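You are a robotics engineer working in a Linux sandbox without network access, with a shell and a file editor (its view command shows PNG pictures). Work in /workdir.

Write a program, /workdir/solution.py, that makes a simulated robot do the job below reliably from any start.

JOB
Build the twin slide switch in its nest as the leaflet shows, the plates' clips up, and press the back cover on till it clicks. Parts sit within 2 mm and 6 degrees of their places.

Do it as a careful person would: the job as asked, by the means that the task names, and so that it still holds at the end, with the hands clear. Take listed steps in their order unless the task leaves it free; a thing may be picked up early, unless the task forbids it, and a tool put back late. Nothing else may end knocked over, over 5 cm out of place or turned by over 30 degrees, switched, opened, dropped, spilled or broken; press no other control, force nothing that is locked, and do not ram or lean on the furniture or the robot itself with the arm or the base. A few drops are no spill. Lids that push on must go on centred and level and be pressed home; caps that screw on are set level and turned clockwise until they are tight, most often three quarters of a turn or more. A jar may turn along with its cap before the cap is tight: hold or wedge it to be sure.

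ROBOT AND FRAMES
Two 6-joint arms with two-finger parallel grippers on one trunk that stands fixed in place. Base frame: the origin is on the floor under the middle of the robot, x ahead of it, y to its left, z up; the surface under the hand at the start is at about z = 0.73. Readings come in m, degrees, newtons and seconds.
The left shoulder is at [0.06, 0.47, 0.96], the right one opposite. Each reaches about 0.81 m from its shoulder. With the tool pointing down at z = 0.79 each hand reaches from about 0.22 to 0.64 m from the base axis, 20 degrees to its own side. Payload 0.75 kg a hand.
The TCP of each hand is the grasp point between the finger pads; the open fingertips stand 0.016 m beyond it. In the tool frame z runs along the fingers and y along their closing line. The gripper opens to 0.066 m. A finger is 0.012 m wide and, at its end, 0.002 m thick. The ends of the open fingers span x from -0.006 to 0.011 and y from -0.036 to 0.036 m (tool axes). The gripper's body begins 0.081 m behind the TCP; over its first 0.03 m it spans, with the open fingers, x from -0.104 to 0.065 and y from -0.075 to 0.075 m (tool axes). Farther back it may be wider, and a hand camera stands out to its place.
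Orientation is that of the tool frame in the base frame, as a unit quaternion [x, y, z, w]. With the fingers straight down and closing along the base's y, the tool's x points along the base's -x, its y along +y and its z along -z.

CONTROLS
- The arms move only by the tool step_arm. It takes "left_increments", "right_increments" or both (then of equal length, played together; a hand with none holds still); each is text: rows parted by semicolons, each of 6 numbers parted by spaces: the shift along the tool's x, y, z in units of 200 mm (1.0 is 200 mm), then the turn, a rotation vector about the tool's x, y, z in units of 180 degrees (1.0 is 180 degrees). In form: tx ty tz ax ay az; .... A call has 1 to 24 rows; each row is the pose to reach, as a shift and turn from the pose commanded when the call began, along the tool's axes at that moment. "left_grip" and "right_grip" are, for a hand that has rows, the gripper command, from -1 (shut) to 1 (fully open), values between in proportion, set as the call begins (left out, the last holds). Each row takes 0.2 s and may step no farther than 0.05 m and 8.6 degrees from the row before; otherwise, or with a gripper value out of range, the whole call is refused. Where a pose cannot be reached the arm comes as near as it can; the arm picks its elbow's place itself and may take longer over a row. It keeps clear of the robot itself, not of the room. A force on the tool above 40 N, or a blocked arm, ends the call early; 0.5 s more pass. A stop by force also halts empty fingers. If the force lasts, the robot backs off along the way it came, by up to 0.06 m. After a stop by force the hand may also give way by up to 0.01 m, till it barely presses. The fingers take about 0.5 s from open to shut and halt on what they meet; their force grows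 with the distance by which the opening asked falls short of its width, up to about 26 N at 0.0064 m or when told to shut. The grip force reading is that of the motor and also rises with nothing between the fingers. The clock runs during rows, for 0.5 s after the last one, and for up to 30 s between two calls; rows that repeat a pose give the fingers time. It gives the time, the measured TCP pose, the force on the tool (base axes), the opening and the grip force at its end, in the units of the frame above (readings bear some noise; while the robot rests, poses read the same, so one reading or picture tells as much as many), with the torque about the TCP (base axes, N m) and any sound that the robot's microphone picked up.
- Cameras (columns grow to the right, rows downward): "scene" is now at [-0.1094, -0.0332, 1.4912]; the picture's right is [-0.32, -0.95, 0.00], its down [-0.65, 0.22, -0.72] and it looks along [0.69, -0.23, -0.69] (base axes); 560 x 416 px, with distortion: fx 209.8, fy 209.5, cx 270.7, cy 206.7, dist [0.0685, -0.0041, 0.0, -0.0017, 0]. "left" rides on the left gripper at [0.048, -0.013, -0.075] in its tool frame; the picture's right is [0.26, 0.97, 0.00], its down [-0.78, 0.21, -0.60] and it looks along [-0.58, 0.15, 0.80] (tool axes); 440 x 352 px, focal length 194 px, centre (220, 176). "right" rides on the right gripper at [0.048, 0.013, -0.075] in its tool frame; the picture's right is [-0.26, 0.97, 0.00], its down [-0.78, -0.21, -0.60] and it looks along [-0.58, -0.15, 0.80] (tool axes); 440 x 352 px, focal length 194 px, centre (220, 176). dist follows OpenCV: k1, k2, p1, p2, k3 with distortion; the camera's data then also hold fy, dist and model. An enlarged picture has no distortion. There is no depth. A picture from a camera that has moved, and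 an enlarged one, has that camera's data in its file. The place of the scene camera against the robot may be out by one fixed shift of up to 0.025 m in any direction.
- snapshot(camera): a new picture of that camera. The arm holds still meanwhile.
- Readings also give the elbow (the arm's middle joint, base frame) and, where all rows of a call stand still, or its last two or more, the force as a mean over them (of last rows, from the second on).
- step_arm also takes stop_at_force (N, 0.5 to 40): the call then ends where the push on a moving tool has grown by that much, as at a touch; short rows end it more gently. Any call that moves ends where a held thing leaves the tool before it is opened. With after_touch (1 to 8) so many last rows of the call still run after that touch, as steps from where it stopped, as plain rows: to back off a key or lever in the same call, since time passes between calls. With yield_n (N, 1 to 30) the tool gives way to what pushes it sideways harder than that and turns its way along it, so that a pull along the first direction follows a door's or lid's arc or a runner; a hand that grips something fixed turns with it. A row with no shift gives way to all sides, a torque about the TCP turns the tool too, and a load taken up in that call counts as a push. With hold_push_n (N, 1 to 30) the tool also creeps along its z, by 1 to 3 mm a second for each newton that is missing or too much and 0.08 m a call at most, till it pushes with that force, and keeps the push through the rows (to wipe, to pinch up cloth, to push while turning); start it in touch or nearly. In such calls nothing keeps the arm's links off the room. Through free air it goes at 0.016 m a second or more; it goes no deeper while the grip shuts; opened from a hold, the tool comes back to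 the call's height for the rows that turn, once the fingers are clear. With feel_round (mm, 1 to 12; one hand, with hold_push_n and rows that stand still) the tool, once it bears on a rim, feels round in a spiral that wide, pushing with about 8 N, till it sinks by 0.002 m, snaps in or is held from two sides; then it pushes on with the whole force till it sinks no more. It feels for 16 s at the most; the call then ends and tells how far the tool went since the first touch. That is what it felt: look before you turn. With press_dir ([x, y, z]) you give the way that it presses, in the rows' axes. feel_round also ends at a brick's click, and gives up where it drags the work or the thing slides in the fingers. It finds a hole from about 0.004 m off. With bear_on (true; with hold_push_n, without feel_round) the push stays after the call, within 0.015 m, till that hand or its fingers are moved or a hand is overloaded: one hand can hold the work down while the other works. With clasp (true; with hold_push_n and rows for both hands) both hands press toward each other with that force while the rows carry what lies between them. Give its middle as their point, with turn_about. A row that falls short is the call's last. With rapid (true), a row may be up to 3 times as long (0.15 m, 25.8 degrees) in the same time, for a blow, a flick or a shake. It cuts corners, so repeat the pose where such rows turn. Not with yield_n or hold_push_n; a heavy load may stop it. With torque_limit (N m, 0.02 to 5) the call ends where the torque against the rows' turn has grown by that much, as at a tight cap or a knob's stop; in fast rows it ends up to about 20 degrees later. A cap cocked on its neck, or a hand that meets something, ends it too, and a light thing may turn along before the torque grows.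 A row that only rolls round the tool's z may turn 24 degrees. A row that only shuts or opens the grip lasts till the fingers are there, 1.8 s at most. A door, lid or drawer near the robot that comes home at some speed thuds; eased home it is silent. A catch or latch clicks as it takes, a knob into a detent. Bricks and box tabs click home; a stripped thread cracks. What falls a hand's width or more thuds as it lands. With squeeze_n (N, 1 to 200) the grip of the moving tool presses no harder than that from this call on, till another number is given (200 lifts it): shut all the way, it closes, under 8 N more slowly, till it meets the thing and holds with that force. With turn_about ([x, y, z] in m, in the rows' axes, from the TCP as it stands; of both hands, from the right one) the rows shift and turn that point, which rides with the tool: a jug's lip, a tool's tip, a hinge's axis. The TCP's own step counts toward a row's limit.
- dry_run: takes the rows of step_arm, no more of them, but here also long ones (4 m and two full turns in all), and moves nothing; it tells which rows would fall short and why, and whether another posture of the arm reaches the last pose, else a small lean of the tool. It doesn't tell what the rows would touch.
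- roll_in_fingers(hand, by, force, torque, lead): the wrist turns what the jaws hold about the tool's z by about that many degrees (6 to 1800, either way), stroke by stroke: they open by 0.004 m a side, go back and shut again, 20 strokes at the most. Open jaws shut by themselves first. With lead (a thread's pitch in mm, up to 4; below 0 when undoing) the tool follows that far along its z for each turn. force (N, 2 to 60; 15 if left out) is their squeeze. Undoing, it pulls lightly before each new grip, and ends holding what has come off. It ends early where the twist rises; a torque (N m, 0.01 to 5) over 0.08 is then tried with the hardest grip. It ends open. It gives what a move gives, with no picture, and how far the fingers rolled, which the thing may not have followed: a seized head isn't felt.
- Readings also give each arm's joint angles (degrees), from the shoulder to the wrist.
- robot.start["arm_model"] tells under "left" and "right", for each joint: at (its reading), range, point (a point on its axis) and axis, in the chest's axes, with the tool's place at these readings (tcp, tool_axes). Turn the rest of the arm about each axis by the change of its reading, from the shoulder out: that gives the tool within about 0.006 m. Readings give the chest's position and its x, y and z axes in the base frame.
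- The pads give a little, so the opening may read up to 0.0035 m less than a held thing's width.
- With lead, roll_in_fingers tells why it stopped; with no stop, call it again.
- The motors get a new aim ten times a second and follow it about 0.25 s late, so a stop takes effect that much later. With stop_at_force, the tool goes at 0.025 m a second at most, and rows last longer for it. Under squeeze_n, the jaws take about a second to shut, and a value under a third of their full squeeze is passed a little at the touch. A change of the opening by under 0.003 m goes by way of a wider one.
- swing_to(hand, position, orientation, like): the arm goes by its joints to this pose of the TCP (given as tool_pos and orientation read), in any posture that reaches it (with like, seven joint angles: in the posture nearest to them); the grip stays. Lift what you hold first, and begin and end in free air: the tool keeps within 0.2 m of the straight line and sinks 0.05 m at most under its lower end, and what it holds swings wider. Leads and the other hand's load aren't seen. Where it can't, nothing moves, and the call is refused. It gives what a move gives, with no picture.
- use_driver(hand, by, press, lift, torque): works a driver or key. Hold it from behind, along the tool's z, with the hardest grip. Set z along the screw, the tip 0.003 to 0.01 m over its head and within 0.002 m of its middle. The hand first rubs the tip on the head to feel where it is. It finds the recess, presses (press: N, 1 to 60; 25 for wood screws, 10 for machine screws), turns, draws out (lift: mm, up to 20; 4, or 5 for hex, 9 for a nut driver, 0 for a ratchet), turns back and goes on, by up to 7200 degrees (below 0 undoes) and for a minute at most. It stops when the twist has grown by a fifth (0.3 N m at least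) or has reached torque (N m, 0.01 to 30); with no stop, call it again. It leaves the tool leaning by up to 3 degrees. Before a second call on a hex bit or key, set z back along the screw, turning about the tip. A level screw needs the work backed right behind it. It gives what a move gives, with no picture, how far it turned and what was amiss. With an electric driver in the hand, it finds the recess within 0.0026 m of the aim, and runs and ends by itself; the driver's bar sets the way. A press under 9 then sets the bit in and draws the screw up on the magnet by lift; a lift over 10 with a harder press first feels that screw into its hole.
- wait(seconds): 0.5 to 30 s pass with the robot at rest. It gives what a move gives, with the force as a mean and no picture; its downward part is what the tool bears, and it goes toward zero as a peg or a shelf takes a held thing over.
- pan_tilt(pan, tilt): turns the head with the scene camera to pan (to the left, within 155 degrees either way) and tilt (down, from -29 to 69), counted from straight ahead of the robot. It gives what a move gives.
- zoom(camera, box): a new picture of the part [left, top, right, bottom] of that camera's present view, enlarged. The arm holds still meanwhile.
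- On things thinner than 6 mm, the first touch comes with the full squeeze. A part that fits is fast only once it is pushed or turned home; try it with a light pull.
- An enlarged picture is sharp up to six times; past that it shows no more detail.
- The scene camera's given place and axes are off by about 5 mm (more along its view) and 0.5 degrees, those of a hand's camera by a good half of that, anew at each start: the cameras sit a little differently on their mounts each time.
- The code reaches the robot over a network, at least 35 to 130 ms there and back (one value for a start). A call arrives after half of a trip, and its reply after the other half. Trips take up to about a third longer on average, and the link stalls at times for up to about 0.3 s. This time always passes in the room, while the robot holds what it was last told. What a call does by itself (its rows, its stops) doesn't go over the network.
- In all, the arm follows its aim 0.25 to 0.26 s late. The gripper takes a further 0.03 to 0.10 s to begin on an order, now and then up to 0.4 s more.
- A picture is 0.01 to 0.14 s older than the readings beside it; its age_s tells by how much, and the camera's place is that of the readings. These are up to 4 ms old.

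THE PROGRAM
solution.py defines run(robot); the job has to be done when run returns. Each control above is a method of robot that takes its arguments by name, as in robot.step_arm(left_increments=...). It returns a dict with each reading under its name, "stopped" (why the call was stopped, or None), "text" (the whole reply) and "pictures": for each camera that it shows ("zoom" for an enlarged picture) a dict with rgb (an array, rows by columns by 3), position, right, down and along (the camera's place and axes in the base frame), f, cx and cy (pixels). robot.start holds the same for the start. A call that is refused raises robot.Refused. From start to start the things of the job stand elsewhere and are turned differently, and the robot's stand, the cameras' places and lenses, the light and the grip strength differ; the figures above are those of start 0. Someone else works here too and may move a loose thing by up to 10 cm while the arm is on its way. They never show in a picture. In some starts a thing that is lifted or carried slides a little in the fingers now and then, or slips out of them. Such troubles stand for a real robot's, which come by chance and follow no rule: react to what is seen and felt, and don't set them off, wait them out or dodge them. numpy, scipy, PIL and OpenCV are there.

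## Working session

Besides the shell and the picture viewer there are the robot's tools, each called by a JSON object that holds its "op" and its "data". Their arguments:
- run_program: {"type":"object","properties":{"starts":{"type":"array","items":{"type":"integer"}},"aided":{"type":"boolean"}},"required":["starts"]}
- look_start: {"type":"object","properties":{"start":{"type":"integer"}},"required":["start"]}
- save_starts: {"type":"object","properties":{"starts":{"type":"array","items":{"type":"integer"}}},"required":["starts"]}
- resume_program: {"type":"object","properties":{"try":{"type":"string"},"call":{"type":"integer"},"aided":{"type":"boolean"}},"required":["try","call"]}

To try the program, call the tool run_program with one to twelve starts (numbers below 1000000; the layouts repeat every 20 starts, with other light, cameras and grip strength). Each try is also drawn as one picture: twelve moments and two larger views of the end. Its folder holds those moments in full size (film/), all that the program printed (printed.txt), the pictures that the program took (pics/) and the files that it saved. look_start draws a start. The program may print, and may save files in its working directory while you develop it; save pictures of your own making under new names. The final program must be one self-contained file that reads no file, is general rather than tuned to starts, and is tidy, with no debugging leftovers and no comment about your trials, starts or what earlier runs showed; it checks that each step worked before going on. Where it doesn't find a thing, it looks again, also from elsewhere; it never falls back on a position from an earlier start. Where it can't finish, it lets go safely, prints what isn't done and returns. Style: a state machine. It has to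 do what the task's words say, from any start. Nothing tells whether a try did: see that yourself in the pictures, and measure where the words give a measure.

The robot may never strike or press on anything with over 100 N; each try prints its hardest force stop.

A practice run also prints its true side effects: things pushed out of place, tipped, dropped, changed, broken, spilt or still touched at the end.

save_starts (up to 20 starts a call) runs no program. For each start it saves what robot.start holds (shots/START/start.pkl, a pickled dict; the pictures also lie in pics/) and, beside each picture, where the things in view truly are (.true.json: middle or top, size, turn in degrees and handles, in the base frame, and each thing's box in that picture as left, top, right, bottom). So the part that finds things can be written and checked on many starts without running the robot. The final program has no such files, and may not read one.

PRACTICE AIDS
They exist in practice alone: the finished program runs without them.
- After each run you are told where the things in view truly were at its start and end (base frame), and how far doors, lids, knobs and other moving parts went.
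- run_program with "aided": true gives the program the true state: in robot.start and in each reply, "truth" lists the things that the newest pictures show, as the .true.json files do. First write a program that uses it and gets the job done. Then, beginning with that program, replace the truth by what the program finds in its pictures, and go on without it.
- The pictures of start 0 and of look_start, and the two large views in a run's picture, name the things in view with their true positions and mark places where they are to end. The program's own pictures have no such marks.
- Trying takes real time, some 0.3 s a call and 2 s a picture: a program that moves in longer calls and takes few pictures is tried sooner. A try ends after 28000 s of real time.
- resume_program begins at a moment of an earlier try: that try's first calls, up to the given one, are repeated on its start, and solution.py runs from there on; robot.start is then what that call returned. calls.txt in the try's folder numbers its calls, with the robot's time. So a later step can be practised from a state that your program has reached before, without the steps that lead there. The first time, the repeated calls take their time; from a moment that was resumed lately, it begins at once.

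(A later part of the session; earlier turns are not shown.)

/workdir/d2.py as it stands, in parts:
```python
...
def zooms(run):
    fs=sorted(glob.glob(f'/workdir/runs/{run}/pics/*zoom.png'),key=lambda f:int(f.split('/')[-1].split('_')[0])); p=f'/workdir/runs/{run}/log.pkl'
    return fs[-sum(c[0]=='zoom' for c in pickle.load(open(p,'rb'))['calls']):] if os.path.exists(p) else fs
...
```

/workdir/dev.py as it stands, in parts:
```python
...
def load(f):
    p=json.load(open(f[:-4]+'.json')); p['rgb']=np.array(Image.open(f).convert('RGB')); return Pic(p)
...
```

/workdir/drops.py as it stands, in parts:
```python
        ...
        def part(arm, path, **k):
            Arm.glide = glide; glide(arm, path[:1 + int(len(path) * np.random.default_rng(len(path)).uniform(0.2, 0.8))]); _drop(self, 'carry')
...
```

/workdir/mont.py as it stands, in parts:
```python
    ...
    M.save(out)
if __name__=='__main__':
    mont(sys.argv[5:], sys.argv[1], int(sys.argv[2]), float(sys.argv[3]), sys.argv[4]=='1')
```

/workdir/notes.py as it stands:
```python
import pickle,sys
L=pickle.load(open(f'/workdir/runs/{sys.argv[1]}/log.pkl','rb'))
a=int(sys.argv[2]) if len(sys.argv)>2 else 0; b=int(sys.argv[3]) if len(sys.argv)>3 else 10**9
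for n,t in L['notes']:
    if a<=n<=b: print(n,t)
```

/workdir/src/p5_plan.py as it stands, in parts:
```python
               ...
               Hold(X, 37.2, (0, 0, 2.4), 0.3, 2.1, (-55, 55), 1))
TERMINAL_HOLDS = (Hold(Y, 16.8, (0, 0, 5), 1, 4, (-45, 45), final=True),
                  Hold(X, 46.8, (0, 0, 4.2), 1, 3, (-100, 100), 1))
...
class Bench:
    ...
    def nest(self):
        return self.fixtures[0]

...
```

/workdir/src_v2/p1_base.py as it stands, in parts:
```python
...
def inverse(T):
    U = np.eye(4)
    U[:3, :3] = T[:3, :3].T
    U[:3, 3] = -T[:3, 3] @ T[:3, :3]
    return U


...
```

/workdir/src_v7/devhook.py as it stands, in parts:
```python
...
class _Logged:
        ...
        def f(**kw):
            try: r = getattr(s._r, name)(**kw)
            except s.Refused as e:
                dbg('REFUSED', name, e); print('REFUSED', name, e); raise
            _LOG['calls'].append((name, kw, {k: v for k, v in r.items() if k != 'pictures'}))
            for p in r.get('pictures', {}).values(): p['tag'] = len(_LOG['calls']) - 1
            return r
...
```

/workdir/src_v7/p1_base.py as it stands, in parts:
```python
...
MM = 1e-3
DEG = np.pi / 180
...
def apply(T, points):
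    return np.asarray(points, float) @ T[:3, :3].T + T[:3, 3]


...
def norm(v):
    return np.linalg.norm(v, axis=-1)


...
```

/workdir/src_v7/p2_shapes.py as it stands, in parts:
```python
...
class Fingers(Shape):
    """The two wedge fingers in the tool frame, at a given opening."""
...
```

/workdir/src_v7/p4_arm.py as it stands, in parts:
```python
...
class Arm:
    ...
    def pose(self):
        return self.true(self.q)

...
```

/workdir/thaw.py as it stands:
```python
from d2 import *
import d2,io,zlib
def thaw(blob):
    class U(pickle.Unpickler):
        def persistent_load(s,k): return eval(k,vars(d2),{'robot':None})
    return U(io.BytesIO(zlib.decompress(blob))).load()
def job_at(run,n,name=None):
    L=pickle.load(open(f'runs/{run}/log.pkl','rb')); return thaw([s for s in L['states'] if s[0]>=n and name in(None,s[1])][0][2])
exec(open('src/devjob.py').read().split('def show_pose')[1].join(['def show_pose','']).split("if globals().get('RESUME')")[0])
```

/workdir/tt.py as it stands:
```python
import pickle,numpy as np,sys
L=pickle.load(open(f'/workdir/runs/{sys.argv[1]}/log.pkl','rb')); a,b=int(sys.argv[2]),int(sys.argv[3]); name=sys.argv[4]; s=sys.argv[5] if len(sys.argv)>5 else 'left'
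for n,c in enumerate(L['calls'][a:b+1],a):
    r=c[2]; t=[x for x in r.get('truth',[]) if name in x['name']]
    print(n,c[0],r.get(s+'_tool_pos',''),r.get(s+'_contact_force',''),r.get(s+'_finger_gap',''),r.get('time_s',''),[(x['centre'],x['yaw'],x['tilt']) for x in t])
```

```bash
cd /workdir && cat > fl.py <<'E'
# felt heights at the seats against the true heights: python3 fl.py KIND RUN...
import pickle,sys,numpy as np
K=sys.argv[1]; Z0=dict(frame=756,slider=748,plate=760,terminal=772,cover=763)[K]; clean=[]
for r in sys.argv[2:]:
    L=pickle.load(open(f'runs/{r}/log.pkl','rb')); part=''; seq=[]; side=''
    fr=[x for c in L['calls'][::-1] for x in c[2].get('truth',[]) if 'frame' in x['name']]
    if not fr: continue
    for n,t in L['notes']+[(0,'CHOOSE')]:
        if t.startswith('  part '): part=t
        if t.startswith('  pick'): side=t.split('cost ')[1].split()[1][0]+t.split('lean ')[1].split()[0]
        if K in part.split(' pick')[0] and t.startswith('  FELT') and 'bench' not in t:
            v=np.array(t.split('[')[1].split(']')[0].split(),float)
            c=[x for x in L['calls'][n][2].get('truth',[]) if K in x['name'] and x['centre'][2]>.745 and abs(x['centre'][1]-fr[0]['centre'][1])<.01]
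            x=max(c,key=lambda x:x['centre'][2]) if c else None
            seq.append(('~' if 'round' in t else 'F',v[2],x['centre'][2]*1e3-Z0 if x else np.nan))
        if t.startswith(('CHOOSE','PRESS')) and seq:
            if len(seq)==1: clean.append(seq[0][1:])
            else: print(r[1:3],r[9:],side,' '.join('%s%.1f(%.0f)'%s for s in seq[:14]))
            seq=[]
c=np.array(clean); print('single',len(c),np.sort(c[:,0]).round(1).tolist()); print('true',np.unique(c[:,1].round(),return_counts=True))
E
R=$(cd runs; ls -d 029_* 03*); python3 fl.py terminal $R; python3 fl.py frame $R;  python3 fl.py cover $R; python3 fl.py slider $R
```

```text
29 22 r25 F1.8(2) ~-0.6(0) F-0.6(0)
29 32 r10 F1.8(2) ~0.4(1) F0.4(1)
29 36 r0 F1.4(2) ~-1.9(0) F-1.9(0)
30 1040 l25 F3.3(0) ~2.9(-1) ~2.7(-1) ~3.0(0) ~2.5(-1) ~3.1(-1) F2.6(-1) ~2.4(-1) ~2.9(-1) ~2.9(-1) ~2.4(-1) ~2.6(-1) F3.0(-1) ~2.5(-1)
30 1040 r25 F2.6(0) ~2.5(0) ~2.4(0) ~2.5(0) ~2.9(0) ~2.9(0) F2.5(0) ~2.1(0) ~2.1(0) ~2.4(0) ~2.2(0) ~2.4(0) F2.2(0) ~2.2(0)
31 15516 r25 F3.0(2) ~0.9(0) F0.9(0)
31 16617 r35 F1.3(0) ~1.1(-1)
31 16617 l20 F1.8(0) ~1.5(0) ~1.5(0) ~1.5(0) ~1.2(0)
31 17709 l15 F1.5(-1) ~1.1(-1)
33 21201 l0 F1.8(0) ~1.9(0) ~1.8(0) ~1.7(0) ~1.7(0) ~1.6(0)
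33 23406 l14 F2.2(2) ~-0.7(-1) F-0.7(-1)
33 30010 r25 F9.8(4) F5.6(0) ~5.3(0) ~5.2(0) ~5.0(0) ~5.8(0) ~5.8(0) F5.9(0) ~5.7(0) ~5.6(0) ~5.7(0) ~5.6(0) ~6.0(0) F5.5(0)
34 46715 r36 F2.6(0) ~1.8(-1) ~2.0(-1) ~1.7(-1) ~1.8(-1) ~2.1(-1) F1.9(-1) ~1.7(-1) ~1.8(-1) ~1.7(-1) ~1.9(-1) ~2.1(-1) F1.9(-1) ~2.2(0)
single 70 [-0.6, -0.3, -0.3, -0.2, -0.2, -0.2, -0.2, -0.1, -0.1, 0.0, 0.0, 0.0, 0.1, 0.1, 0.2, 0.2, 0.2, 0.2, 0.2, 0.2, 0.3, 0.3, 0.3, 0.3, 0.3, 0.4, 0.4, 0.4, 0.5, 0.5, 0.5, 0.5, 0.5, 0.5, 0.5, 0.5, 0.5, 0.6, 0.6, 0.6, 0.6, 0.6, 0.7, 0.7, 0.7, 0.7, 0.8, 0.8, 0.8, 0.8, 0.8, 0.8, 0.8, 0.8, 0.8, 0.9, 0.9, 0.9, 0.9, 0.9, 1.0, 1.0, 1.0, 1.1, 1.1, 1.1, 1.2, 1.2, 1.2, 1.3]
true (array([0., 1., 2., 6.]), array([54,  7,  8,  1]))
29 29 l10 F3.0(4) ~2.9(4) ~0.3(1) F0.3(1)
29 32 r10 F2.7(3) ~1.5(2) F1.5(2) ~1.2(2)
29 37 l20 F4.2(5) ~3.4(4) ~3.0(4) ~3.4(4) ~0.7(1) F0.7(1)
29 39 r5 F3.2(4) ~2.9(3) ~0.1(1) F0.1(1)
30 5049 l10 F3.2(4) ~3.2(4) ~0.8(1) F0.6(1)
31 17709 l10 F7.1(4) F6.7(4) F3.8(1) ~4.1(1) ~4.0(1) ~3.8(1) ~3.9(1) ~3.9(1) F6.3(3) F6.6(3) F3.9(1) ~3.8(1) ~3.9(1) ~3.8(1)
31 17709 l10 F3.0(4) ~2.9(4) ~0.2(1) F0.2(1)
32 20100 l20 F3.8(3) ~1.5(1) F1.0(1)
32 23406 l10 F11.3(nan) F11.2(nan) F10.6(nan) F10.6(nan) F8.8(nan) F10.2(nan)
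32 26719 r5 F2.7(3) ~2.7(3) ~-0.0(1) F-0.0(1)
33 33008 l0 F2.6(3) ~1.6(3) ~0.6(1)
34 40108 l0 F3.4(4) ~1.6(2) F1.4(2) ~1.4(2) ~0.7(1)
34 42309 l10 F5.4(3) ~5.5(4) ~5.3(4) ~2.3(1) F1.9(1) ~1.9(1) ~1.6(1)
34 46715 l25 F4.3(1) ~4.0(1) ~4.1(0) ~3.9(1) ~3.7(0) ~3.6(1) F3.4(1) ~3.3(0) ~3.4(0) ~3.1(0) ~2.9(0) ~3.0(1) F2.7(1) ~2.8(0)
single 34 [0.0, 0.1, 0.1, 0.1, 0.2, 0.2, 0.3, 0.3, 0.3, 0.3, 0.4, 0.4, 0.4, 0.4, 0.4, 0.4, 0.4, 0.4, 0.4, 0.6, 0.6, 0.6, 0.6, 0.6, 0.6, 0.6, 0.6, 0.6, 0.7, 0.7, 0.7, 0.7, 0.8, 1.0]
true (array([1., 2.]), array([33,  1]))
single 39 [-1.4, -1.1, -1.0, -0.9, -0.8, -0.7, -0.7, -0.6, -0.6, -0.6, -0.5, -0.5, -0.5, -0.5, -0.5, -0.4, -0.4, -0.4, -0.4, -0.3, -0.3, -0.3, -0.3, -0.3, -0.2, -0.2, -0.2, -0.2, -0.1, -0.1, -0.1, -0.1, -0.1, -0.0, -0.0, -0.0, 0.0, 0.1, 0.1]
true (array([0., 1.]), array([ 6, 33]))
single 89 [-6.6, -6.5, -5.9, -5.9, -5.8, -5.6, -5.6, -5.6, -5.6, -5.6, -5.5, -5.5, -5.4, -5.4, -5.4, -5.4, -5.4, -5.3, -5.3, -5.3, -5.3, -5.3, -5.2, -5.2, -5.2, -5.2, -5.2, -5.1, -5.0, -5.0, -5.0, -5.0, -5.0, -5.0, -4.9, -4.9, -4.8, -4.8, -4.8, -4.7, -4.7, -4.7, -4.7, -4.7, -4.7, -4.6, -4.6, -4.6, -4.6, -4.5, -4.4, -4.4, -4.4, -4.4, -4.4, -4.4, -4.3, -4.2, -4.2, -4.2, -4.1, -4.1, -4.1, -4.1, -4.1, -3.9, -3.9, -3.8, -3.8, -3.7, -3.6, -3.6, -3.5, -3.5, -3.5, -3.4, -3.4, -3.4, -3.3, -3.2, -3.2, -3.2, -3.2, -3.1, -3.1, -3.1, -1.9, -1.3, -0.4]
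true (array([2., 3., 4., 5., 6., 7., 9.]), array([ 5,  5, 19, 28, 23,  5,  4]))
```

```bash
cd /workdir && python3 notes.py 034_start46715 36 146 | cut -c1-170 | grep -v "bias\|fixture\|candidate\|sink miss\|FELT round\|swing end" | head -90
```

```text
37   learn right [-1.11 -0.53 -1.94  0.51 -0.4   0.81] chi 2 sd [6.   6.   0.93 1.24 0.9  3.02]
37   review swi[ 528 -109  746] swi[ 493 -121  738] | dropped swi[ 525 -110  747] swi[ 486 -120  747]
37 SCOUT t=84
37 CHOOSE t=84
37   part frame pick cost 1.4 left lean 25 (on part 25) width 54 open 66 q [-60.  48.  80.   8.  79.  13.]
37 APPROACH t=84
43   located q 0.75 [289.7 123.3 740.9] yaw 15 tilt 0 options 0.69/0.76 0.75/0.75
43   pick cost 1.4 left lean 25 (on part 25) width 54 open 66 q [-60.  48.  80.   8.  79.  13.]
43 GRIP t=108
46     near 0.66 far 0.65 apart 0.05 [ 0.   -0.06  0.01  0.33  0.    0.01]
46   low look q 0.66 [ 0.3  -0.07 -0.    0.09  0.03  0.12]
48   lower_to miss [-0.64  0.42  0.57 -0.09  0.07 -0.03] q [-60.  48.  80.   8.  79.  13.] travel [ 0.4   3.3  -1.6  -0.83 -0.72  0.94]
50   gap 53.3 of 54.0
50 LIFT t=117
53     near 0.33 far 0.69 apart 1.12 [-2.22  0.19  4.94 -0.55 -1.11 -0.26]
53   in hand q 0.69 moved [-2.49  0.26  4.92 -0.51 -1.76 -0.18] gap 53.3
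53 CARRY t=121
54 ALIGN t=128
56     near 0.46 far 0.72 apart 0.92 [-1.17 -0.08  3.64  0.42  1.94  0.06]
56   in hand q 0.46 moved [ 0.16  0.01  0.04 -0.01  0.01  0.02] gap 53.0
56   learn left [ 1.01 -0.42 -0.12 -0.18 -0.14 -0.68] chi 0 sd [0.72 0.79 0.68 1.44 1.15 0.55]
60   lower_to miss [ 0.19  0.35  0.97  0.08 -0.18  0.06] q [-53.  58.  54.  28.  57. 115.] travel [ 0.25  2.56 -1.2  -0.74 -0.84  0.6 ]
62     near 0.44 far 0.71 apart 0.76 [-1.23 -0.02  3.31  0.6   0.75  0.06]
62   in hand q 0.44 moved [ 0.1   0.01  0.03 -0.    0.03  0.  ] gap 53.0
62   learn left [-0.4   0.35 -0.14 -0.41 -0.09 -0.11] chi 0 sd [0.72 0.76 0.67 0.88 1.15 0.49]
62 INSERT t=136
64   lower_to miss [-0.61 -0.33  2.15 -0.3  -0.02 -0.08] q [-53.  58.  54.  27.  56. 115.] travel [ 0.25  2.65 -1.4  -0.8  -0.68  0.6 ]
66   FELT [ 1.54  0.77  4.31  0.13 -0.5   0.03]
72 ALIGN t=157
74     near 0.48 far 0.75 apart 0.67 [-1.49 -0.06  3.    0.32  0.29 -0.06]
74   in hand q 0.48 moved [ 0.03  0.01  0.03  0.02  0.03 -0.03] gap 52.9
74   learn left [ 0.02 -0.07 -0.12 -0.1  -0.08 -0.09] chi 0 sd [0.72 0.79 0.67 1.5  1.11 0.56]
78   lower_to miss [ 0.05  0.38 -0.58 -0.07 -0.02  0.02] q [-53.  58.  54.  27.  57. 115.] travel [ 0.25  2.56 -1.2  -0.74 -0.84  0.6 ]
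80     near 0.46 far 0.73 apart 0.69 [-1.59 -0.08  3.02  0.3   0.33 -0.04]
80   in hand q 0.46 moved [ 0.05  0.    0.02  0.03  0.03 -0.02] gap 52.9
80   learn left [-0.14  0.26 -0.12 -0.31 -0.08 -0.08] chi 0 sd [0.72 0.76 0.67 0.84 1.09 0.49]
80 INSERT t=166
82   lower_to miss [-0.15 -0.52  1.02 -0.21  0.02 -0.21] q [-53.  59.  53.  27.  57. 115.] travel [ 0.25  2.65 -1.4  -0.8  -0.68  0.6 ]
84   FELT [ 1.08  0.78  3.35  0.02 -0.36 -0.01]
90 ALIGN t=187
92     near 0.49 far 0.75 apart 0.56 [-1.3  -0.07  2.37  0.23 -0.02 -0.09]
92   in hand q 0.49 moved [-0.02  0.01  0.03  0.02  0.03 -0.02] gap 52.9
92   learn left [ 0.29  0.04  0.08 -0.1  -0.07 -0.08] chi 0 sd [0.72 0.79 0.67 1.49 1.15 0.56]
96   lower_to miss [-0.21 -0.32 -1.06  0.1   0.07 -0.25] q [-53.  59.  53.  27.  57. 116.] travel [ 0.25  2.56 -1.2  -0.74 -0.84  0.6 ]
98     near 0.51 far 0.76 apart 0.57 [-1.37 -0.06  2.43  0.16  0.18 -0.09]
98   in hand q 0.51 moved [-0.    0.    0.01  0.03 -0.01 -0.03] gap 52.9
98   learn left [-0.17  0.2  -0.14 -0.28 -0.07 -0.01] chi 0 sd [0.71 0.75 0.66 0.78 1.11 0.47]
98 INSERT t=196
100   lower_to miss [-0.27 -0.56  0.42 -0.23 -0.09 -0.02] q [-53.  59.  53.  27.  57. 115.] travel [ 0.25  2.65 -1.4  -0.8  -0.68  0.6 ]
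103   FELT [ 1.41  0.85  2.74 -0.03 -0.3  -0.03]
109 ALIGN t=217
111     near 0.53 far 0.74 apart 0.45 [-1.05 -0.08  1.94  0.04  0.19 -0.08]
111   in hand q 0.53 moved [-0.07  0.01  0.02  0.02 -0.02 -0.03] gap 52.9
111   learn left [ 0.33 -0.15 -0.04 -0.06 -0.07 -0.09] chi 0 sd [0.75 0.82 0.69 2.06 1.28 0.57]
115   lower_to miss [ 0.17 -0.53 -0.23 -0.12  0.1  -0.03] q [-53.  58.  53.  27.  57. 115.] travel [ 0.25  2.56 -1.2  -0.74 -0.84  0.6 ]
117     near 0.53 far 0.75 apart 0.44 [-0.9  -0.06  1.95  0.06  0.41 -0.12]
117   in hand q 0.53 moved [-0.12  0.02 -0.01  0.02 -0.06 -0.01] gap 52.9
117   learn left [-0.31  0.11 -0.22 -0.26 -0.05  0.01] chi 0 sd [0.71 0.75 0.66 0.81 1.07 0.48]
117 INSERT t=226
119   lower_to miss [-0.09 -0.39  2.63 -0.08 -0.2   0.14] q [-53.  58.  54.  28.  57. 115.] travel [ 0.25  2.56 -1.2  -0.73 -0.88  0.6 ]
122   FELT [ 1.26  0.72  2.2   0.13 -0.18  0.01]
128 ALIGN t=248
130     near 0.55 far 0.73 apart 0.37 [-0.78 -0.13  1.5   0.12  0.19 -0.06]
130   in hand q 0.55 moved [ 0.07  0.02  0.05  0.05  0.   -0.01] gap 52.9
130   learn left [ 0.24 -0.14  0.1  -0.06 -0.06 -0.08] chi 0 sd [0.72 0.78 0.67 1.45 1.17 0.55]
134   lower_to miss [-0.28  0.35 -0.74  0.06 -0.17  0.21] q [-53.  58.  54.  28.  57. 115.] travel [ 0.25  2.56 -1.2  -0.74 -0.84  0.6 ]
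136     near 0.56 far 0.74 apart 0.36 [-0.75 -0.12  1.51  0.11  0.27 -0.03]
136   in hand q 0.56 moved [-0.03  0.01  0.02  0.05 -0.03 -0.01] gap 52.9
136   learn left [-0.17  0.18 -0.07 -0.21 -0.05 -0.05] chi 0 sd [0.72 0.75 0.66 0.78 1.14 0.48]
136 INSERT t=257
138   lower_to miss [-0.    0.07  1.06 -0.27  0.1  -0.13] q [-53.  59.  53.  27.  57. 115.] travel [ 0.25  2.65 -1.4  -0.8  -0.68  0.6 ]
141   FELT [ 1.23  0.89  1.59 -0.28  0.   -0.05]
146 RELEASE t=277
```

```bash
cd /workdir && python3 notes.py 034_start46715 327 386 | cut -c1-170 | grep -v "bias\|fixture\|candidate\|sink miss\|FELT round\|swing end" | head -60; python3 tt.py 034_start46715 338 360 terminal right | cut -c1-220
```

```text
327   learn left [ 0.16  0.15  0.13 -0.03  0.03  0.01] chi 0 sd [0.71 0.71 0.69 0.77 1.35 0.44]
327   frame q 0.56 [ 0.21  0.22 15.8   0.   -0.   -0.  ]
327     near 0.85 far 0.89 apart 0.07 [ 0.05 -0.13  1.   -1.01 -0.85 -0.08]
327   SEATED switch plate q 0.85 [ 0.4  -1.47  0.08  0.01  0.01  0.14]
327     lips [0.4  0.34]
327 CHOOSE t=593
327   part terminal block pick cost 3.2 right lean 35 (on part 35) width 17 open 29 q [ 42.  42.  99. -67.  32. -77.]
327 APPROACH t=593
333   located q 0.90 [ 516.7 -223.4  738.8] yaw 166 tilt 2 options 0.83/0.90 0.80/0.80
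333   pick cost 3.4 right lean 36 (on part 35) width 17 open 29 q [ 42.  42. 100. -70.  31. -71.]
333 GRIP t=612
336     near 0.91 far 0.92 apart 0.04 [-0.05 -0.04  0.06  0.43 -0.24 -0.02]
336   low look q 0.91 [ 0.45 -0.07  0.07  0.03  0.03 -0.01]
338   lower_to miss [-1.09 -1.54  1.25  0.06  0.03 -0.13] q [ 42.  42. 101. -70.  31. -71.] travel [ 0.4   3.59 -2.   -0.72  1.1   0.6 ]
340   gap 15.5 of 16.8
340 LIFT t=621
343     near 0.92 far 0.93 apart 0.03 [ 0.09  0.02 -0.18  0.07 -0.05  0.05]
343   in hand q 0.92 moved [ 0.18 -0.15 -0.41  0.14  0.25  0.06] gap 15.5
343 CARRY t=624
346 ALIGN t=638
348     near 0.40 far 0.78 apart 0.78 [-0.13  0.16  2.23  0.19 -1.02  0.1 ]
348   in hand q 0.40 moved [ 0.16  0.01  0.03 -0.03  0.04  0.01] gap 15.4
348   learn right [ 0.48 -0.24  0.08 -0.03 -0.09 -0.25] chi 0 sd [0.75 0.71 0.9  1.37 1.   0.59]
348   frame q 0.47 [ 0.4  -0.22 15.8   0.   -0.    0.2 ]
352   lower_to miss [-0.23 -0.99  0.19 -0.03 -0.05 -0.03] q [ 41.  63.  46.  29.  53. 111.] travel [ 0.25  2.58 -1.4  -0.85 -0.75  0.6 ]
354     near 0.41 far 0.76 apart 0.75 [-0.22  0.18  2.22  0.05 -1.21 -0.1 ]
354   in hand q 0.41 moved [ 0.12  0.    0.02 -0.02  0.02  0.01] gap 15.4
354   learn right [-0.12  0.29 -0.02 -0.01 -0.1   0.02] chi 0 sd [0.74 0.72 0.83 1.16 0.78 0.6 ]
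354   frame q 0.47 [ 0.36 -0.24 15.8   0.   -0.    0.23]
354 INSERT t=646
356   lower_to miss [ 0.25 -0.33  0.23 -0.07 -0.08  0.09] q [ 41.  63.  46.  29.  53. 111.] travel [ 0.25  2.59 -1.4  -0.83 -0.8   0.6 ]
359   FELT [-1.24  1.77  2.62  0.3   0.    0.01]
365 ALIGN t=668
367     near 0.41 far 0.76 apart 0.54 [-0.3   0.13  1.83  0.19  0.22 -0.07]
367   in hand q 0.41 moved [ 0.22  0.01  0.04 -0.02  0.04  0.01] gap 15.4
367   learn right [-0.04 -0.28  0.15 -0.   -0.1  -0.07] chi 0 sd [0.75 0.73 0.98 1.84 0.97 0.63]
367   frame q 0.61 [-0.22 -0.17 15.8   0.    0.   -0.02]
371   lower_to miss [ 0.55  0.22  0.05 -0.02 -0.    0.05] q [ 41.  63.  45.  28.  53. 112.] travel [ 0.25  2.58 -1.4  -0.85 -0.76  0.6 ]
373     near 0.36 far 0.78 apart 0.50 [-0.04  0.28  1.08  0.11 -1.02 -0.26]
373   in hand q 0.36 moved [ 0.09  0.01  0.02 -0.01  0.    0.01] gap 15.4
373   learn right [-0.06 -0.06 -0.15 -0.04 -0.03  0.07] chi 0 sd [0.75 0.74 0.87 1.44 0.84 0.62]
373   frame q 0.52 [-0.17 -0.17 15.8  -0.    0.    0.05]
373 INSERT t=676
375   lower_to miss [-0.1  -0.48  0.28 -0.04  0.14 -0.29] q [ 41.  63.  46.  29.  52. 112.] travel [ 0.25  2.59 -1.4  -0.83 -0.81  0.6 ]
378   FELT [-0.59  1.16  1.92  0.3  -0.1  -0.04]
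384 ALIGN t=698
386     near 0.44 far 0.75 apart 0.50 [-0.41  0.1   1.85  0.27  0.05 -0.09]
386   in hand q 0.44 moved [ 0.02  0.    0.01 -0.   -0.01 -0.  ] gap 15.4
386   learn right [-0.07 -0.09  0.11 -0.03 -0.1  -0.06] chi 0 sd [0.75 0.73 1.   1.73 0.96 0.63]
386   frame q 0.68 [-0.08  0.02 15.8  -0.   -0.   -0.15]
338 swing_to [0.4981, -0.2041, 0.7491] [-8.4, -7.5, 6.0] 0.0291 618.8 [([0.326, -0.151, 0.739], -123.0, 0), ([0.509, -0.219, 0.739], 167.0, 0)]
339 swing_to [0.4985, -0.2037, 0.7492] [5.1, 4.4, -3.9] 0.0291 619.6 [([0.326, -0.151, 0.739], -123.0, 0), ([0.509, -0.219, 0.739], 167.0, 0)]
340 step_arm [0.498, -0.2039, 0.749] [4.6, 3.9, -0.1] 0.0155 620.6 [([0.326, -0.151, 0.739], -123.0, 0), ([0.508, -0.22, 0.739], 167.0, 0)]
341 step_arm [0.4986, -0.2057, 0.8057] [1.7, 0.9, -1.6] 0.0155 623.5 [([0.326, -0.151, 0.739], -123.0, 0), ([0.508, -0.22, 0.795], 167.0, 0)]
342 wait [0.4988, -0.2056, 0.8059] [-0.3, -0.4, -1.0] 0.0155 624.5 [([0.326, -0.151, 0.739], -123.0, 0), ([0.508, -0.22, 0.795], 167.0, 0)]
343 zoom     [([0.326, -0.151, 0.739], -123.0, 0), ([0.508, -0.22, 0.795], 167.0, 0)]
344 step_arm [0.4727, -0.1815, 0.8623] [-10.6, -8.2, 1.3] 0.0155 630.6 [([0.326, -0.151, 0.739], -123.0, 0), ([0.473, -0.193, 0.848], 85.0, 47)]
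345 step_arm [0.471, -0.0697, 0.8574] [-13.7, -10.9, -0.7] 0.0154 636.0 [([0.326, -0.151, 0.739], -123.0, 0), ([0.472, -0.063, 0.85], -60.0, 29)]
346 step_arm [0.5012, 0.0122, 0.7989] [-14.2, -11.2, -0.2] 0.0154 638.4 [([0.326, -0.151, 0.739], -123.0, 0), ([0.508, 0.021, 0.798], -90.0, 2)]
347 wait [0.5014, 0.0123, 0.7994] [-1.8, -1.0, -0.5] 0.0154 639.6 [([0.326, -0.151, 0.739], -123.0, 0), ([0.508, 0.021, 0.799], -90.0, 2)]
348 zoom     [([0.326, -0.151, 0.739], -123.0, 0), ([0.508, 0.021, 0.799], -90.0, 2)]
349 step_arm [0.5009, 0.0121, 0.7973] [7.4, 6.1, -0.5] 0.0154 642.4 [([0.326, -0.151, 0.739], -123.0, 0), ([0.507, 0.021, 0.797], -90.0, 2)]
350 swing_to [0.4992, 0.0107, 0.7964] [19.4, 17.0, -6.9] 0.0154 643.2 [([0.326, -0.151, 0.739], -123.0, 0), ([0.506, 0.02, 0.796], -89.0, 1)]
351 swing_to [0.5004, 0.0104, 0.7776] [-17.0, -15.7, 4.6] 0.0154 644.1 [([0.326, -0.151, 0.739], -123.0, 0), ([0.507, 0.019, 0.777], -90.0, 2)]
352 wait [0.5005, 0.0107, 0.7776] [-15.9, -15.0, 5.6] 0.0154 645.2 [([0.326, -0.151, 0.739], -123.0, 0), ([0.507, 0.02, 0.777], -90.0, 2)]
353 wait [0.5006, 0.0109, 0.7777] [-12.0, -10.8, 3.8] 0.0154 646.2 [([0.326, -0.151, 0.739], -123.0, 0), ([0.507, 0.02, 0.777], -90.0, 2)]
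354 zoom     [([0.326, -0.151, 0.739], -123.0, 0), ([0.507, 0.02, 0.777], -90.0, 2)]
355 swing_to [0.5009, 0.0111, 0.7933] [19.4, 16.7, -7.0] 0.0154 648.5 [([0.326, -0.151, 0.739], -123.0, 0), ([0.507, 0.02, 0.793], -90.0, 1)]
356 swing_to [0.5011, 0.011, 0.7731] [-16.2, -15.3, 4.6] 0.0154 649.4 [([0.326, -0.151, 0.739], -123.0, 0), ([0.508, 0.02, 0.772], -90.0, 2)]
357 swing_to [0.502, 0.0118, 0.7729] [-13.2, -12.1, 5.4] 0.0154 650.2 [([0.326, -0.151, 0.739], -123.0, 0), ([0.509, 0.021, 0.772], -90.0, 2)]
358 swing_to [0.5025, 0.0127, 0.7728] [-18.6, -17.9, 7.4] 0.0154 651.0 [([0.326, -0.151, 0.739], -123.0, 0), ([0.509, 0.022, 0.772], -90.0, 2)]
359 swing_to [0.5026, 0.0126, 0.7726] [-15.6, -16.2, 11.3] 0.0154 651.8 [([0.326, -0.151, 0.739], -123.0, 0), ([0.509, 0.022, 0.772], -90.0, 2)]
360 step_arm [0.5012, 0.012, 0.7716] [11.0, 8.5, 7.6] 0.0154 654.6 [([0.326, -0.151, 0.739], -123.0, 0), ([0.508, 0.021, 0.771], -90.0, 0)]
```

```bash
cd /workdir && export OMP_NUM_THREADS=1 OPENBLAS_NUM_THREADS=1; cat > t_hand.py <<'E'
# at each 'insert': error of the held part's height as believed, and what near/far would have given
from thaw import *
R=[]
for run in sys.argv[1:]:
    L=pickle.load(open(f'runs/{run}/log.pkl','rb')); N=L['notes']; first=True
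    for n,name,blob in L['states']:
        if name=='grip': first=True
        if name!='insert' or not first: continue
        first=False
        J=thaw(blob); k=J.part.kind; c=apply(J.held,k.shape.centre)
        tr=[t for t in L['calls'][n][2].get('truth',[]) if k.name.split()[-1 if 'terminal' not in k.name else 0] in t['name']]
        if not tr: continue
        t=min(tr,key=lambda t:norm(t['centre']-c)); e=(c[2]-t['centre'][2])/MM
        if abs(e)>12: continue
        i=max(i for i,(m,s) in enumerate(N) if m==n and 'in hand' in s); s=N[i-1][1]; a=s.split(); v=np.array(s.split('[')[1].split(']')[0].split(),float)
        mv=np.array(N[i][1].split('[')[1].split(']')[0].split(),float); took=abs(float(N[i][1].split()[3])-float(a[3]))<.006 and float(a[3])-float(a[1])>.1
        dz=(J.arm.pose[:3,:3]@v[:3])[2]
        R.append((k.name.split()[-1][:5],run[1:3]+'_'+run[9:],n,float(a[1]),float(a[3]),float(a[5]),e-dz*took,e+dz*(not took),took,v))
pickle.dump(R,open('/tmp/hand.pkl','wb'))
for kn in sorted({r[0] for r in R}):
    S=[r for r in R if r[0]==kn]; lo=[r for r in S if r[4]-r[3]<.1]
    print(kn,len(S),'low gain: near err %.2f+-%.2f far err %.2f+-%.2f'%(np.mean([r[6] for r in lo]),np.std([r[6] for r in lo]),np.mean([r[7] for r in lo]),np.std([r[7] for r in lo])))
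    for r in sorted(S,key=lambda r:r[4]-r[3]):
        if r[4]-r[3]>=.1 or abs(r[6])>1.9: print('   %s@%d near %.2f far %.2f gain %.2f apart %.2f  err near %+.1f far %+.1f %s'%(r[1],r[2],r[3],r[4],r[4]-r[3],r[5],r[6],r[7],'TOOK'*r[8]),r[9].round(1))
E
python3 t_hand.py $(cd runs; ls -d 03[0-4]_*)
```

```text
Traceback (most recent call last):
  File "/workdir/t_hand.py", line 10, in <module>
    J=thaw(blob); k=J.part.kind; c=apply(J.held,k.shape.centre)
  File "/workdir/thaw.py", line 6, in thaw
    return U(io.BytesIO(zlib.decompress(blob))).load()
           ~~~~~~~~~~~~~~~~~~~~~~~~~~~~~~~~~~~~~~~~~^^
TypeError: Pick.__new__() missing 1 required positional argument: 'twist'
```

```bash
cd /workdir && export OMP_NUM_THREADS=1 OPENBLAS_NUM_THREADS=1; sed -i "s/^def thaw(blob):/Pick.__new__.__defaults__=(0,)\ndef thaw(blob):/" thaw.py; python3 t_hand.py $(cd runs; ls -d 03[0-4]_*)
```

```text
block 66 low gain: near err 0.55+-1.20 far err 1.09+-1.22
   30_8078@391 near 0.74 far 0.74 gain 0.00 apart 0.05  err near +7.4 far +7.7  [ 0.1 -0.  -0.2  0.1 -0.1 -0.1]
   32_22303@282 near 0.69 far 0.79 gain 0.10 apart 0.17  err near +0.9 far +1.8  [ 0.5  0.2 -0.8  0.5 -0.7  0.2]
   34_41216@283 near 0.68 far 0.80 gain 0.12 apart 0.16  err near -0.1 far +0.9  [ 0.4  0.2 -1.   0.   0.8  0. ]
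   34_46715@488 near 0.55 far 0.67 gain 0.12 apart 0.23  err near +0.6 far +2.2  [ 0.6  0.2 -1.5  0.2 -2.1 -0.3]
   30_4053@361 near 0.56 far 0.69 gain 0.13 apart 0.19  err near -0.5 far +1.0  [ 0.5 -0.2 -1.4  0.2 -0.   0. ]
   30_6064@266 near 0.70 far 0.84 gain 0.14 apart 0.18  err near -0.5 far +0.3  [ 0.5  0.2 -0.7 -0.4 -0.2  0.1]
   32_15516@352 near 0.72 far 0.87 gain 0.15 apart 0.26  err near -0.8 far +0.5  [ 0.4  0.2 -1.3 -0.  -1.5 -0.1]
   31_12207@302 near 0.75 far 0.91 gain 0.16 apart 0.19  err near +0.1 far +1.4  [ 0.3 -0.2 -1.3  0.2 -0.1 -0.1]
   30_4053@391 near 0.58 far 0.75 gain 0.17 apart 0.21  err near -1.2 far +0.3  [ 0.6 -0.2 -1.4  0.2 -0.6 -0.1]
   31_12207@365 near 0.69 far 0.86 gain 0.17 apart 0.23  err near -0.7 far +0.9  [ 0.2 -0.1 -1.5  0.2  0.6  0.2]
   30_1040@522 near 0.65 far 0.84 gain 0.19 apart 0.33  err near -0.3 far +1.4  [ 0.4 -0.3 -1.7  0.  -0.5 -0. ]
   33_30010@429 near 0.48 far 0.68 gain 0.20 apart 0.19  err near +0.0 far +1.1  [ 0.4  0.1 -1.   0.  -1.4  0.4]
   31_11102@304 near 0.55 far 0.77 gain 0.22 apart 0.28  err near +7.3 far +8.4  [ 0.2  0.2 -1.2 -0.3  0.9  0.1]
   30_1040@555 near 0.50 far 0.75 gain 0.25 apart 0.34  err near +3.8 far +2.2  [-0.9  0.1  1.4 -0.2  1.  -0. ]
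   31_17709@445 near 0.59 far 0.84 gain 0.25 apart 0.24  err near +2.1 far +0.8  [-0.2 -0.1  1.2 -0.2 -1.5 -0.1]
   32_26719@452 near 0.51 far 0.82 gain 0.31 apart 0.59  err near +1.9 far +0.4  [ 0.4  0.2  1.6 -0.2  0.7  0.2]
   33_30010@399 near 0.43 far 0.75 gain 0.32 apart 0.76  err near +1.2 far +1.5  [ 1.1  0.2  0.4  0.1  0.4 -0. ]
   33_21201@458 near 0.44 far 0.77 gain 0.33 apart 0.51  err near +2.2 far +0.7  [ 0.4 -0.   1.6 -0.5  0.2  0.1]
   34_46715@354 near 0.41 far 0.76 gain 0.35 apart 0.75  err near +2.7 far +0.8  [-0.2  0.2  2.2  0.  -1.2 -0.1]
   34_43413@421 near 0.45 far 0.81 gain 0.36 apart 0.52  err near -1.9 far +0.5  [ 0.6  0.1 -2.3 -0.6  0.3  1.2]
   31_16617@277 near 0.52 far 0.89 gain 0.37 apart 0.65  err near +3.0 far +1.2  [-0.3  0.2  2.   0.4 -0.4  0.2]
   31_16617@313 near 0.39 far 0.76 gain 0.37 apart 0.54  err near +2.9 far +1.0  [ 0.4  0.   1.8 -0.3 -0.2  0.5]
cover 31 low gain: near err 0.34+-0.30 far err 0.41+-0.30
frame 40 low gain: near err -0.15+-0.42 far err -0.24+-0.45
   31_17709@62 near 0.46 far 0.67 gain 0.21 apart 0.96  err near +3.7 far +0.1  [-0.7 -0.   3.6  0.1  0.8  0.1]
   34_46715@62 near 0.44 far 0.71 gain 0.27 apart 0.76  err near +3.1 far -0.5  [-1.2 -0.   3.3  0.6  0.8  0.1]
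   34_42309@62 near 0.47 far 0.74 gain 0.27 apart 0.68  err near +2.2 far -0.4  [-0.4 -0.   2.5 -0.1  0.3 -0. ]
plate 70 low gain: near err 0.12+-0.63 far err 0.80+-0.65
   31_13311@224 near 0.69 far 0.79 gain 0.10 apart 0.20  err near +0.1 far +1.1  [ 0.4 -0.1 -1.  -0.1 -0.8  0. ]
   33_33008@199 near 0.75 far 0.87 gain 0.12 apart 0.18  err near -0.5 far +0.7  [ 0.4 -0.2 -1.2  0.2  0.4 -0. ]
   34_45604@157 near 0.59 far 0.71 gain 0.12 apart 0.22  err near -0.5 far +0.9  [ 0.6  0.2 -1.4 -0.1 -0.4  0.3]
   34_47800@325 near 0.70 far 0.83 gain 0.13 apart 0.17  err near -0.1 far +1.0  [ 0.3 -0.1 -1.1  0.1 -0.5 -0.1]
   32_26719@326 near 0.57 far 0.72 gain 0.15 apart 0.26  err near -1.4 far +0.2  [ 1.   0.2 -1.4 -0.1 -0.8  0.1]
   30_4053@245 near 0.71 far 0.88 gain 0.17 apart 0.16  err near -1.2 far +0.3  [ 0.5 -0.2 -1.4  0.   0.6  0. ]
   30_4053@322 near 0.61 far 0.78 gain 0.17 apart 0.71  err near -2.0 far +0.4  [ 1.8 -0.2 -2.6  0.1 -3.7 -0.1]
   34_45604@230 near 0.64 far 0.82 gain 0.18 apart 0.21  err near +0.5 far +0.6  [ 0.1  0.  -0.1  0.  -4.  -0. ]
   32_24513@380 near 0.63 far 0.81 gain 0.18 apart 0.76  err near -2.1 far +0.5  [ 2.2 -0.2 -2.8 -0.1 -2.5 -0.1]
   30_2041@279 near 0.68 far 0.88 gain 0.20 apart 0.26  err near +0.5 far +1.0  [ 0.6 -0.2 -0.4  0.  -0.7  0. ]
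   33_30010@269 near 0.58 far 0.81 gain 0.23 apart 0.39  err near +2.7 far +1.0  [-1.2  0.   1.4 -0.2 -2.7  0.2]
   34_46715@310 near 0.63 far 0.89 gain 0.26 apart 0.29  err near +2.8 far +1.5  [-0.3 -0.   1.2 -0.   2.2 -0.1]
   31_14412@189 near 0.46 far 0.86 gain 0.40 apart 0.78  err near +1.9 far +0.7  [ 0.7  0.   1.1 -0.  -0.2  0.1]
   31_14412@256 near 0.43 far 0.86 gain 0.43 apart 0.83  err near +2.6 far +0.7  [ 0.4  0.   1.9 -0.   0.2 -0.2]
slide 71 low gain: near err 0.07+-0.76 far err 0.46+-0.72
   32_24513@246 near 0.69 far 0.77 gain 0.08 apart 0.49  err near -2.2 far -0.3  [ 0.3 -0.1 -1.9 -0.  -1.3  0.1]
   30_7055@92 near 0.77 far 0.88 gain 0.11 apart 0.32  err near +0.3 far +1.7  [ 0.2 -0.2 -1.4 -0.4 -1.4  0. ]
   33_23406@117 near 0.72 far 0.83 gain 0.11 apart 0.20  err near -0.5 far +0.3  [ 0.2 -0.1 -0.8 -0.2 -0.9  0.2]
   33_34002@126 near 0.74 far 0.85 gain 0.11 apart 0.14  err near +0.4 far +1.1  [ 0.2 -0.1 -0.6 -0.3 -0.1 -0.2]
   34_40108@130 near 0.73 far 0.84 gain 0.11 apart 0.28  err near -0.3 far +0.8  [ 0.2 -0.  -1.   0.1 -0.7 -0.2]
   31_14412@89 near 0.69 far 0.80 gain 0.11 apart 0.16  err near -0.2 far +0.5  [ 0.3  0.1 -0.7  0.1  0.7  0.1]
   31_12207@91 near 0.66 far 0.79 gain 0.13 apart 0.21  err near +0.4 far +0.5  [-0.  -0.1 -0.2  0.1 -1.6 -0.3]
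   33_30010@206 near 0.71 far 0.84 gain 0.13 apart 0.23  err near +0.1 far +0.3  [-0.2 -0.1 -0.3 -0.2 -3.   0.3]
   31_18805@179 near 0.68 far 0.82 gain 0.14 apart 0.47  err near -1.4 far +0.3  [ 0.4  0.  -1.7  0.2 -2.5 -0.5]
   30_1040@93 near 0.70 far 0.84 gain 0.14 apart 0.26  err near +1.1 far +2.1  [ 0.4 -0.1 -1.   0.1  1.3 -0.3]
   31_11102@94 near 0.67 far 0.81 gain 0.14 apart 0.75  err near -0.5 far +3.2  [ 1.3 -0.2 -3.5 -0.2 -0.5  0. ]
   32_21201@161 near 0.64 far 0.78 gain 0.14 apart 0.24  err near -0.7 far +0.7  [ 0.6  0.1 -1.3  0.2  1.5 -0.4]
   32_24513@116 near 0.67 far 0.81 gain 0.14 apart 0.55  err near -2.5 far -0.5  [ 0.3 -0.2 -2.  -0.  -3.2 -0. ]
   31_18805@142 near 0.68 far 0.83 gain 0.15 apart 0.24  err near +0.5 far +1.5  [ 0.3 -0.1 -1.  -0.2 -0.  -0.1]
   30_2041@115 near 0.76 far 0.91 gain 0.15 apart 0.15  err near +0.3 far +1.0  [ 0.2 -0.1 -0.7 -0.2 -0.9  0.1]
   32_15516@153 near 0.65 far 0.83 gain 0.18 apart 0.30  err near +0.1 far +1.2  [ 0.2  0.1 -1.2  0.2 -0.9  0. ]
   34_44511@137 near 0.67 far 0.85 gain 0.18 apart 0.22  err near -0.1 far -0.5  [-0.5  0.   0.4  0.1 -2.2 -0.1]
   30_1040@179 near 0.63 far 0.81 gain 0.18 apart 0.30  err near -0.9 far +0.1  [ 0.  -0.  -1.1 -0.2 -2.1  0.3]
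   30_3046@145 near 0.69 far 0.87 gain 0.18 apart 0.32  err near -0.7 far +0.3  [-0.  -0.1 -1.1 -0.1 -1.8 -0.2]
   30_6064@112 near 0.52 far 0.71 gain 0.19 apart 0.63  err near -0.9 far -0.5  [ 0.9  0.  -0.3 -0.2  0.2  0.5]
   34_43413@118 near 0.66 far 0.85 gain 0.19 apart 0.39  err near -1.0 far +0.7  [ 0.2 -0.2 -1.7 -0.1 -1.4 -0.1]
   30_4053@118 near 0.62 far 0.81 gain 0.19 apart 0.23  err near -0.4 far +0.3  [ 0.1 -0.1 -0.7  0.1 -1.8 -0. ]
   31_15516@155 near 0.62 far 0.82 gain 0.20 apart 0.34  err near +0.4 far +2.0  [ 0.6  0.2 -1.6  0.2 -0.7 -0.2]
   32_20100@185 near 0.62 far 0.82 gain 0.20 apart 0.19  err near +0.2 far +1.4  [ 0.7 -0.1 -1.   0.1  1.5 -0.4]
   34_47800@176 near 0.55 far 0.75 gain 0.20 apart 0.30  err near -0.8 far +0.5  [ 0.6  0.2 -1.2  0.3  1.2 -0.6]
   32_20100@98 near 0.61 far 0.82 gain 0.21 apart 0.22  err near +0.7 far +1.8  [ 0.3 -0.1 -1.1 -0.2 -1.6  0.1]
   34_40108@97 near 0.64 far 0.88 gain 0.24 apart 0.40  err near -0.2 far +0.7  [-0.3 -0.1 -0.9 -0.  -2.1  0.4]
   34_42309@136 near 0.41 far 0.66 gain 0.25 apart 0.86  err near +4.7 far +2.6  [ 0.4  0.   2.1 -0.1  3.4 -0.2]
   34_46715@207 near 0.62 far 0.88 gain 0.26 apart 0.52  err near +3.6 far +1.0  [-1.  -0.1  2.3 -0.2 -1.5  0.1]
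   32_25618@92 near 0.61 far 0.89 gain 0.28 apart 0.30  err near +2.5 far +1.7  [-0.1 -0.3  0.8 -0.1  0.5 -0.2]
   30_5049@96 near 0.63 far 0.92 gain 0.29 apart 0.28  err near +0.5 far +1.8  [ 0.4 -0.1 -1.3 -0.2 -0.2  0.1]
   31_17709@206 near 0.52 far 0.81 gain 0.29 apart 0.97  err near +0.6 far +0.1  [ 0.9 -0.2  1.  -0.   0.8 -0.4]
   33_21201@149 near 0.61 far 0.90 gain 0.29 apart 0.31  err near -0.4 far +1.0  [ 0.4 -0.2 -1.4 -0.1 -0.1 -0.2]
   31_12207@126 near 0.53 far 0.84 gain 0.31 apart 0.46  err near +2.8 far +1.3  [-0.4 -0.2  1.5 -0.1 -2.1  0.2]
   31_16617@94 near 0.55 far 0.86 gain 0.31 apart 0.26  err near -0.2 far +1.2  [ 0.6 -0.2 -1.2 -0.2  0.2 -0. ]
   33_30010@91 near 0.57 far 0.89 gain 0.32 apart 0.44  err near -0.1 far +1.8  [ 0.5 -0.3 -1.9 -0.4 -0.8 -0. ]
   34_42309@198 near 0.49 far 0.82 gain 0.33 apart 0.80  err near +3.5 far +1.0  [-0.4  0.   2.5 -0.  -2.7 -0.1]
```

```bash
cd /workdir && export OMP_NUM_THREADS=1 OPENBLAS_NUM_THREADS=1; cat > mk_hand.py <<'E'
# data set of in-hand pictures: for each part the pictures from the lift to the first insert
from thaw import *
D=[]
for run in sys.argv[1:]:
    L=pickle.load(open(f'runs/{run}/log.pkl','rb')); C=L['calls']; Zs=dict(zip([n for n,c in enumerate(C) if c[0]=='zoom'],zooms(run))); lift=None
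    fr=[x for c in C[::-1] for x in c[2].get('truth',[]) if 'frame' in x['name']]
    if not fr: continue
    y0=(round((fr[0]['centre'][1]*1e3+80)/50)*50-80)/1e3
    for n,name,blob in L['states']:
        if name=='lift': lift=(n,thaw(blob))
        if name in('recover','set_down'): lift=None
        if name!='insert' or not lift: continue
        J=thaw(blob); k=J.part.kind; c=apply(J.held,k.shape.centre); n0,J0=lift; lift=None
        tr=[t for t in C[n][2].get('truth',[]) if k.name.split()[-1 if 'terminal' not in k.name else 0] in t['name']]
        if not tr: continue
        t=min(tr,key=lambda t:norm(t['centre']-c))
        if abs(c[2]-t['centre'][2])>6*MM: continue
        shots=[]
        for r in L['fits']:
            if n0<r['tag']<=n and r['kind']=='measure':
                cam=r['cam']; shots.append((Zs[r['tag']],cam,cam@inverse(J.arm.camera),r['others']))
        D.append(dict(id=run[1:3]+'_'+run[9:]+'@%d'%n,kind=[a for a,b in globals().items() if b is k and a.isupper()][0],grasp0=J0.grasp,grasp=J.grasp,shots=shots,pose=J.arm.pose,
                      centre=np.array(t['centre'])+np.r_[J.bench.nest.centre[:2]-(.49,y0),0],tilt=t['tilt'],yaw=t['yaw']+np.arctan2(J.bench.nest.pose[1,1],J.bench.nest.pose[0,1])/DEG))
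pickle.dump(D,open('/tmp/hand.pkl','wb')); print(len(D))
E
python3 mk_hand.py $(cd runs; ls -d 03[0-4]_*); cat > t_hand.py <<'E'
from thaw import *
import d2
D=pickle.load(open('/tmp/hand.pkl','rb'))
def sh(n): return Fingers(n[1]) if isinstance(n,tuple) else vars(d2)[n]
def play(d,rule):
    k=vars(d2)[d['kind']]; g=d['grasp0']
    for i,(f,cam,pose,oth) in enumerate(d['shots']):
        pic=load(f); pic.pose=cam
        g=inverse(rule(pic,k,pose@inverse(g),pose,[(sh(n),T) for n,T in oth],i))@pose
    return g
def errs(d,g):
    k=vars(d2)[d['kind']]; T=d['pose']@inverse(g); e=(apply(T,k.shape.centre)-d['centre'])/MM
    ax=d['pose'][:3,0]*(1,1,0); ax/=norm(ax)
    return np.r_[e@ax,e@np.cross(Z,ax),e[2],np.arccos(min(1,T[2,2]))/DEG,d['tilt'],(np.arctan2(T[1,0],T[0,0])/DEG-d['yaw']+90)%180-90, T[:3,2]@ax/DEG]
def report(name,E):
    print(name)
    for kn in('FRAME','SLIDER','PLATE','TERMINAL','COVER'):
        e=np.array([x for d,x in E if kn in d['kind']])
        if len(e): print('  %-8s %d x %.2f+-%.2f y %.2f+-%.2f z %.2f+-%.2f [%.1f %.1f] tilt est %.1f true %.1f rms %.1f yaw %.2f'%(kn,len(e),*[v for c in e.T[:3] for v in(c.mean(),c.std())],e[:,2].min(),e[:,2].max(),e[:,3].mean(),e[:,4].mean(),np.sqrt(np.mean((e[:,3]-e[:,4])**2)),e[:,5].std()),flush=True)
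if __name__=='__main__':
    report('as run',[(d,errs(d,d['grasp'])) for d in D]); report('from grip',[(d,errs(d,d['grasp0'])) for d in D])
E
python3 t_hand.py
```

```text
276
as run
  FRAME    40 x -0.22+-0.44 y -1.07+-7.85 z 0.08+-0.94 [-1.0 3.7] tilt est 0.2 true 0.8 rms 0.8 yaw 0.15
  SLIDER   71 x -0.03+-0.73 y 0.05+-0.44 z 0.18+-1.16 [-2.5 4.7] tilt est 0.2 true 0.9 rms 1.2 yaw 0.28
  PLATE    70 x -0.33+-0.79 y 0.01+-0.41 z 0.14+-0.92 [-2.1 2.8] tilt est 0.2 true 0.7 rms 1.1 yaw 0.31
  TERMINAL 64 x -0.17+-0.60 y 0.18+-0.43 z 0.51+-1.03 [-1.9 3.8] tilt est 0.2 true 0.8 rms 0.9 yaw 0.26
  COVER    31 x -0.08+-0.29 y -0.13+-0.44 z 0.34+-0.30 [-0.1 0.8] tilt est 0.2 true 0.5 rms 0.6 yaw 0.27
from grip
  FRAME    40 x -0.24+-0.77 y -0.97+-7.83 z 1.22+-2.71 [-1.2 8.5] tilt est 0.6 true 0.8 rms 0.7 yaw 0.21
  SLIDER   71 x -0.13+-0.80 y 0.18+-0.47 z 0.11+-1.44 [-3.0 4.9] tilt est 0.5 true 0.9 rms 0.9 yaw 0.29
  PLATE    70 x -0.27+-0.80 y 0.09+-0.45 z -0.17+-0.97 [-2.2 2.6] tilt est 0.4 true 0.7 rms 1.1 yaw 0.35
  TERMINAL 64 x -0.19+-0.67 y 0.24+-0.46 z 0.27+-1.14 [-2.0 3.4] tilt est 0.5 true 0.8 rms 0.7 yaw 0.32
  COVER    31 x -0.01+-0.40 y -0.05+-0.45 z 0.51+-1.52 [-0.6 7.2] tilt est 0.5 true 0.5 rms 0.9 yaw 0.34
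```

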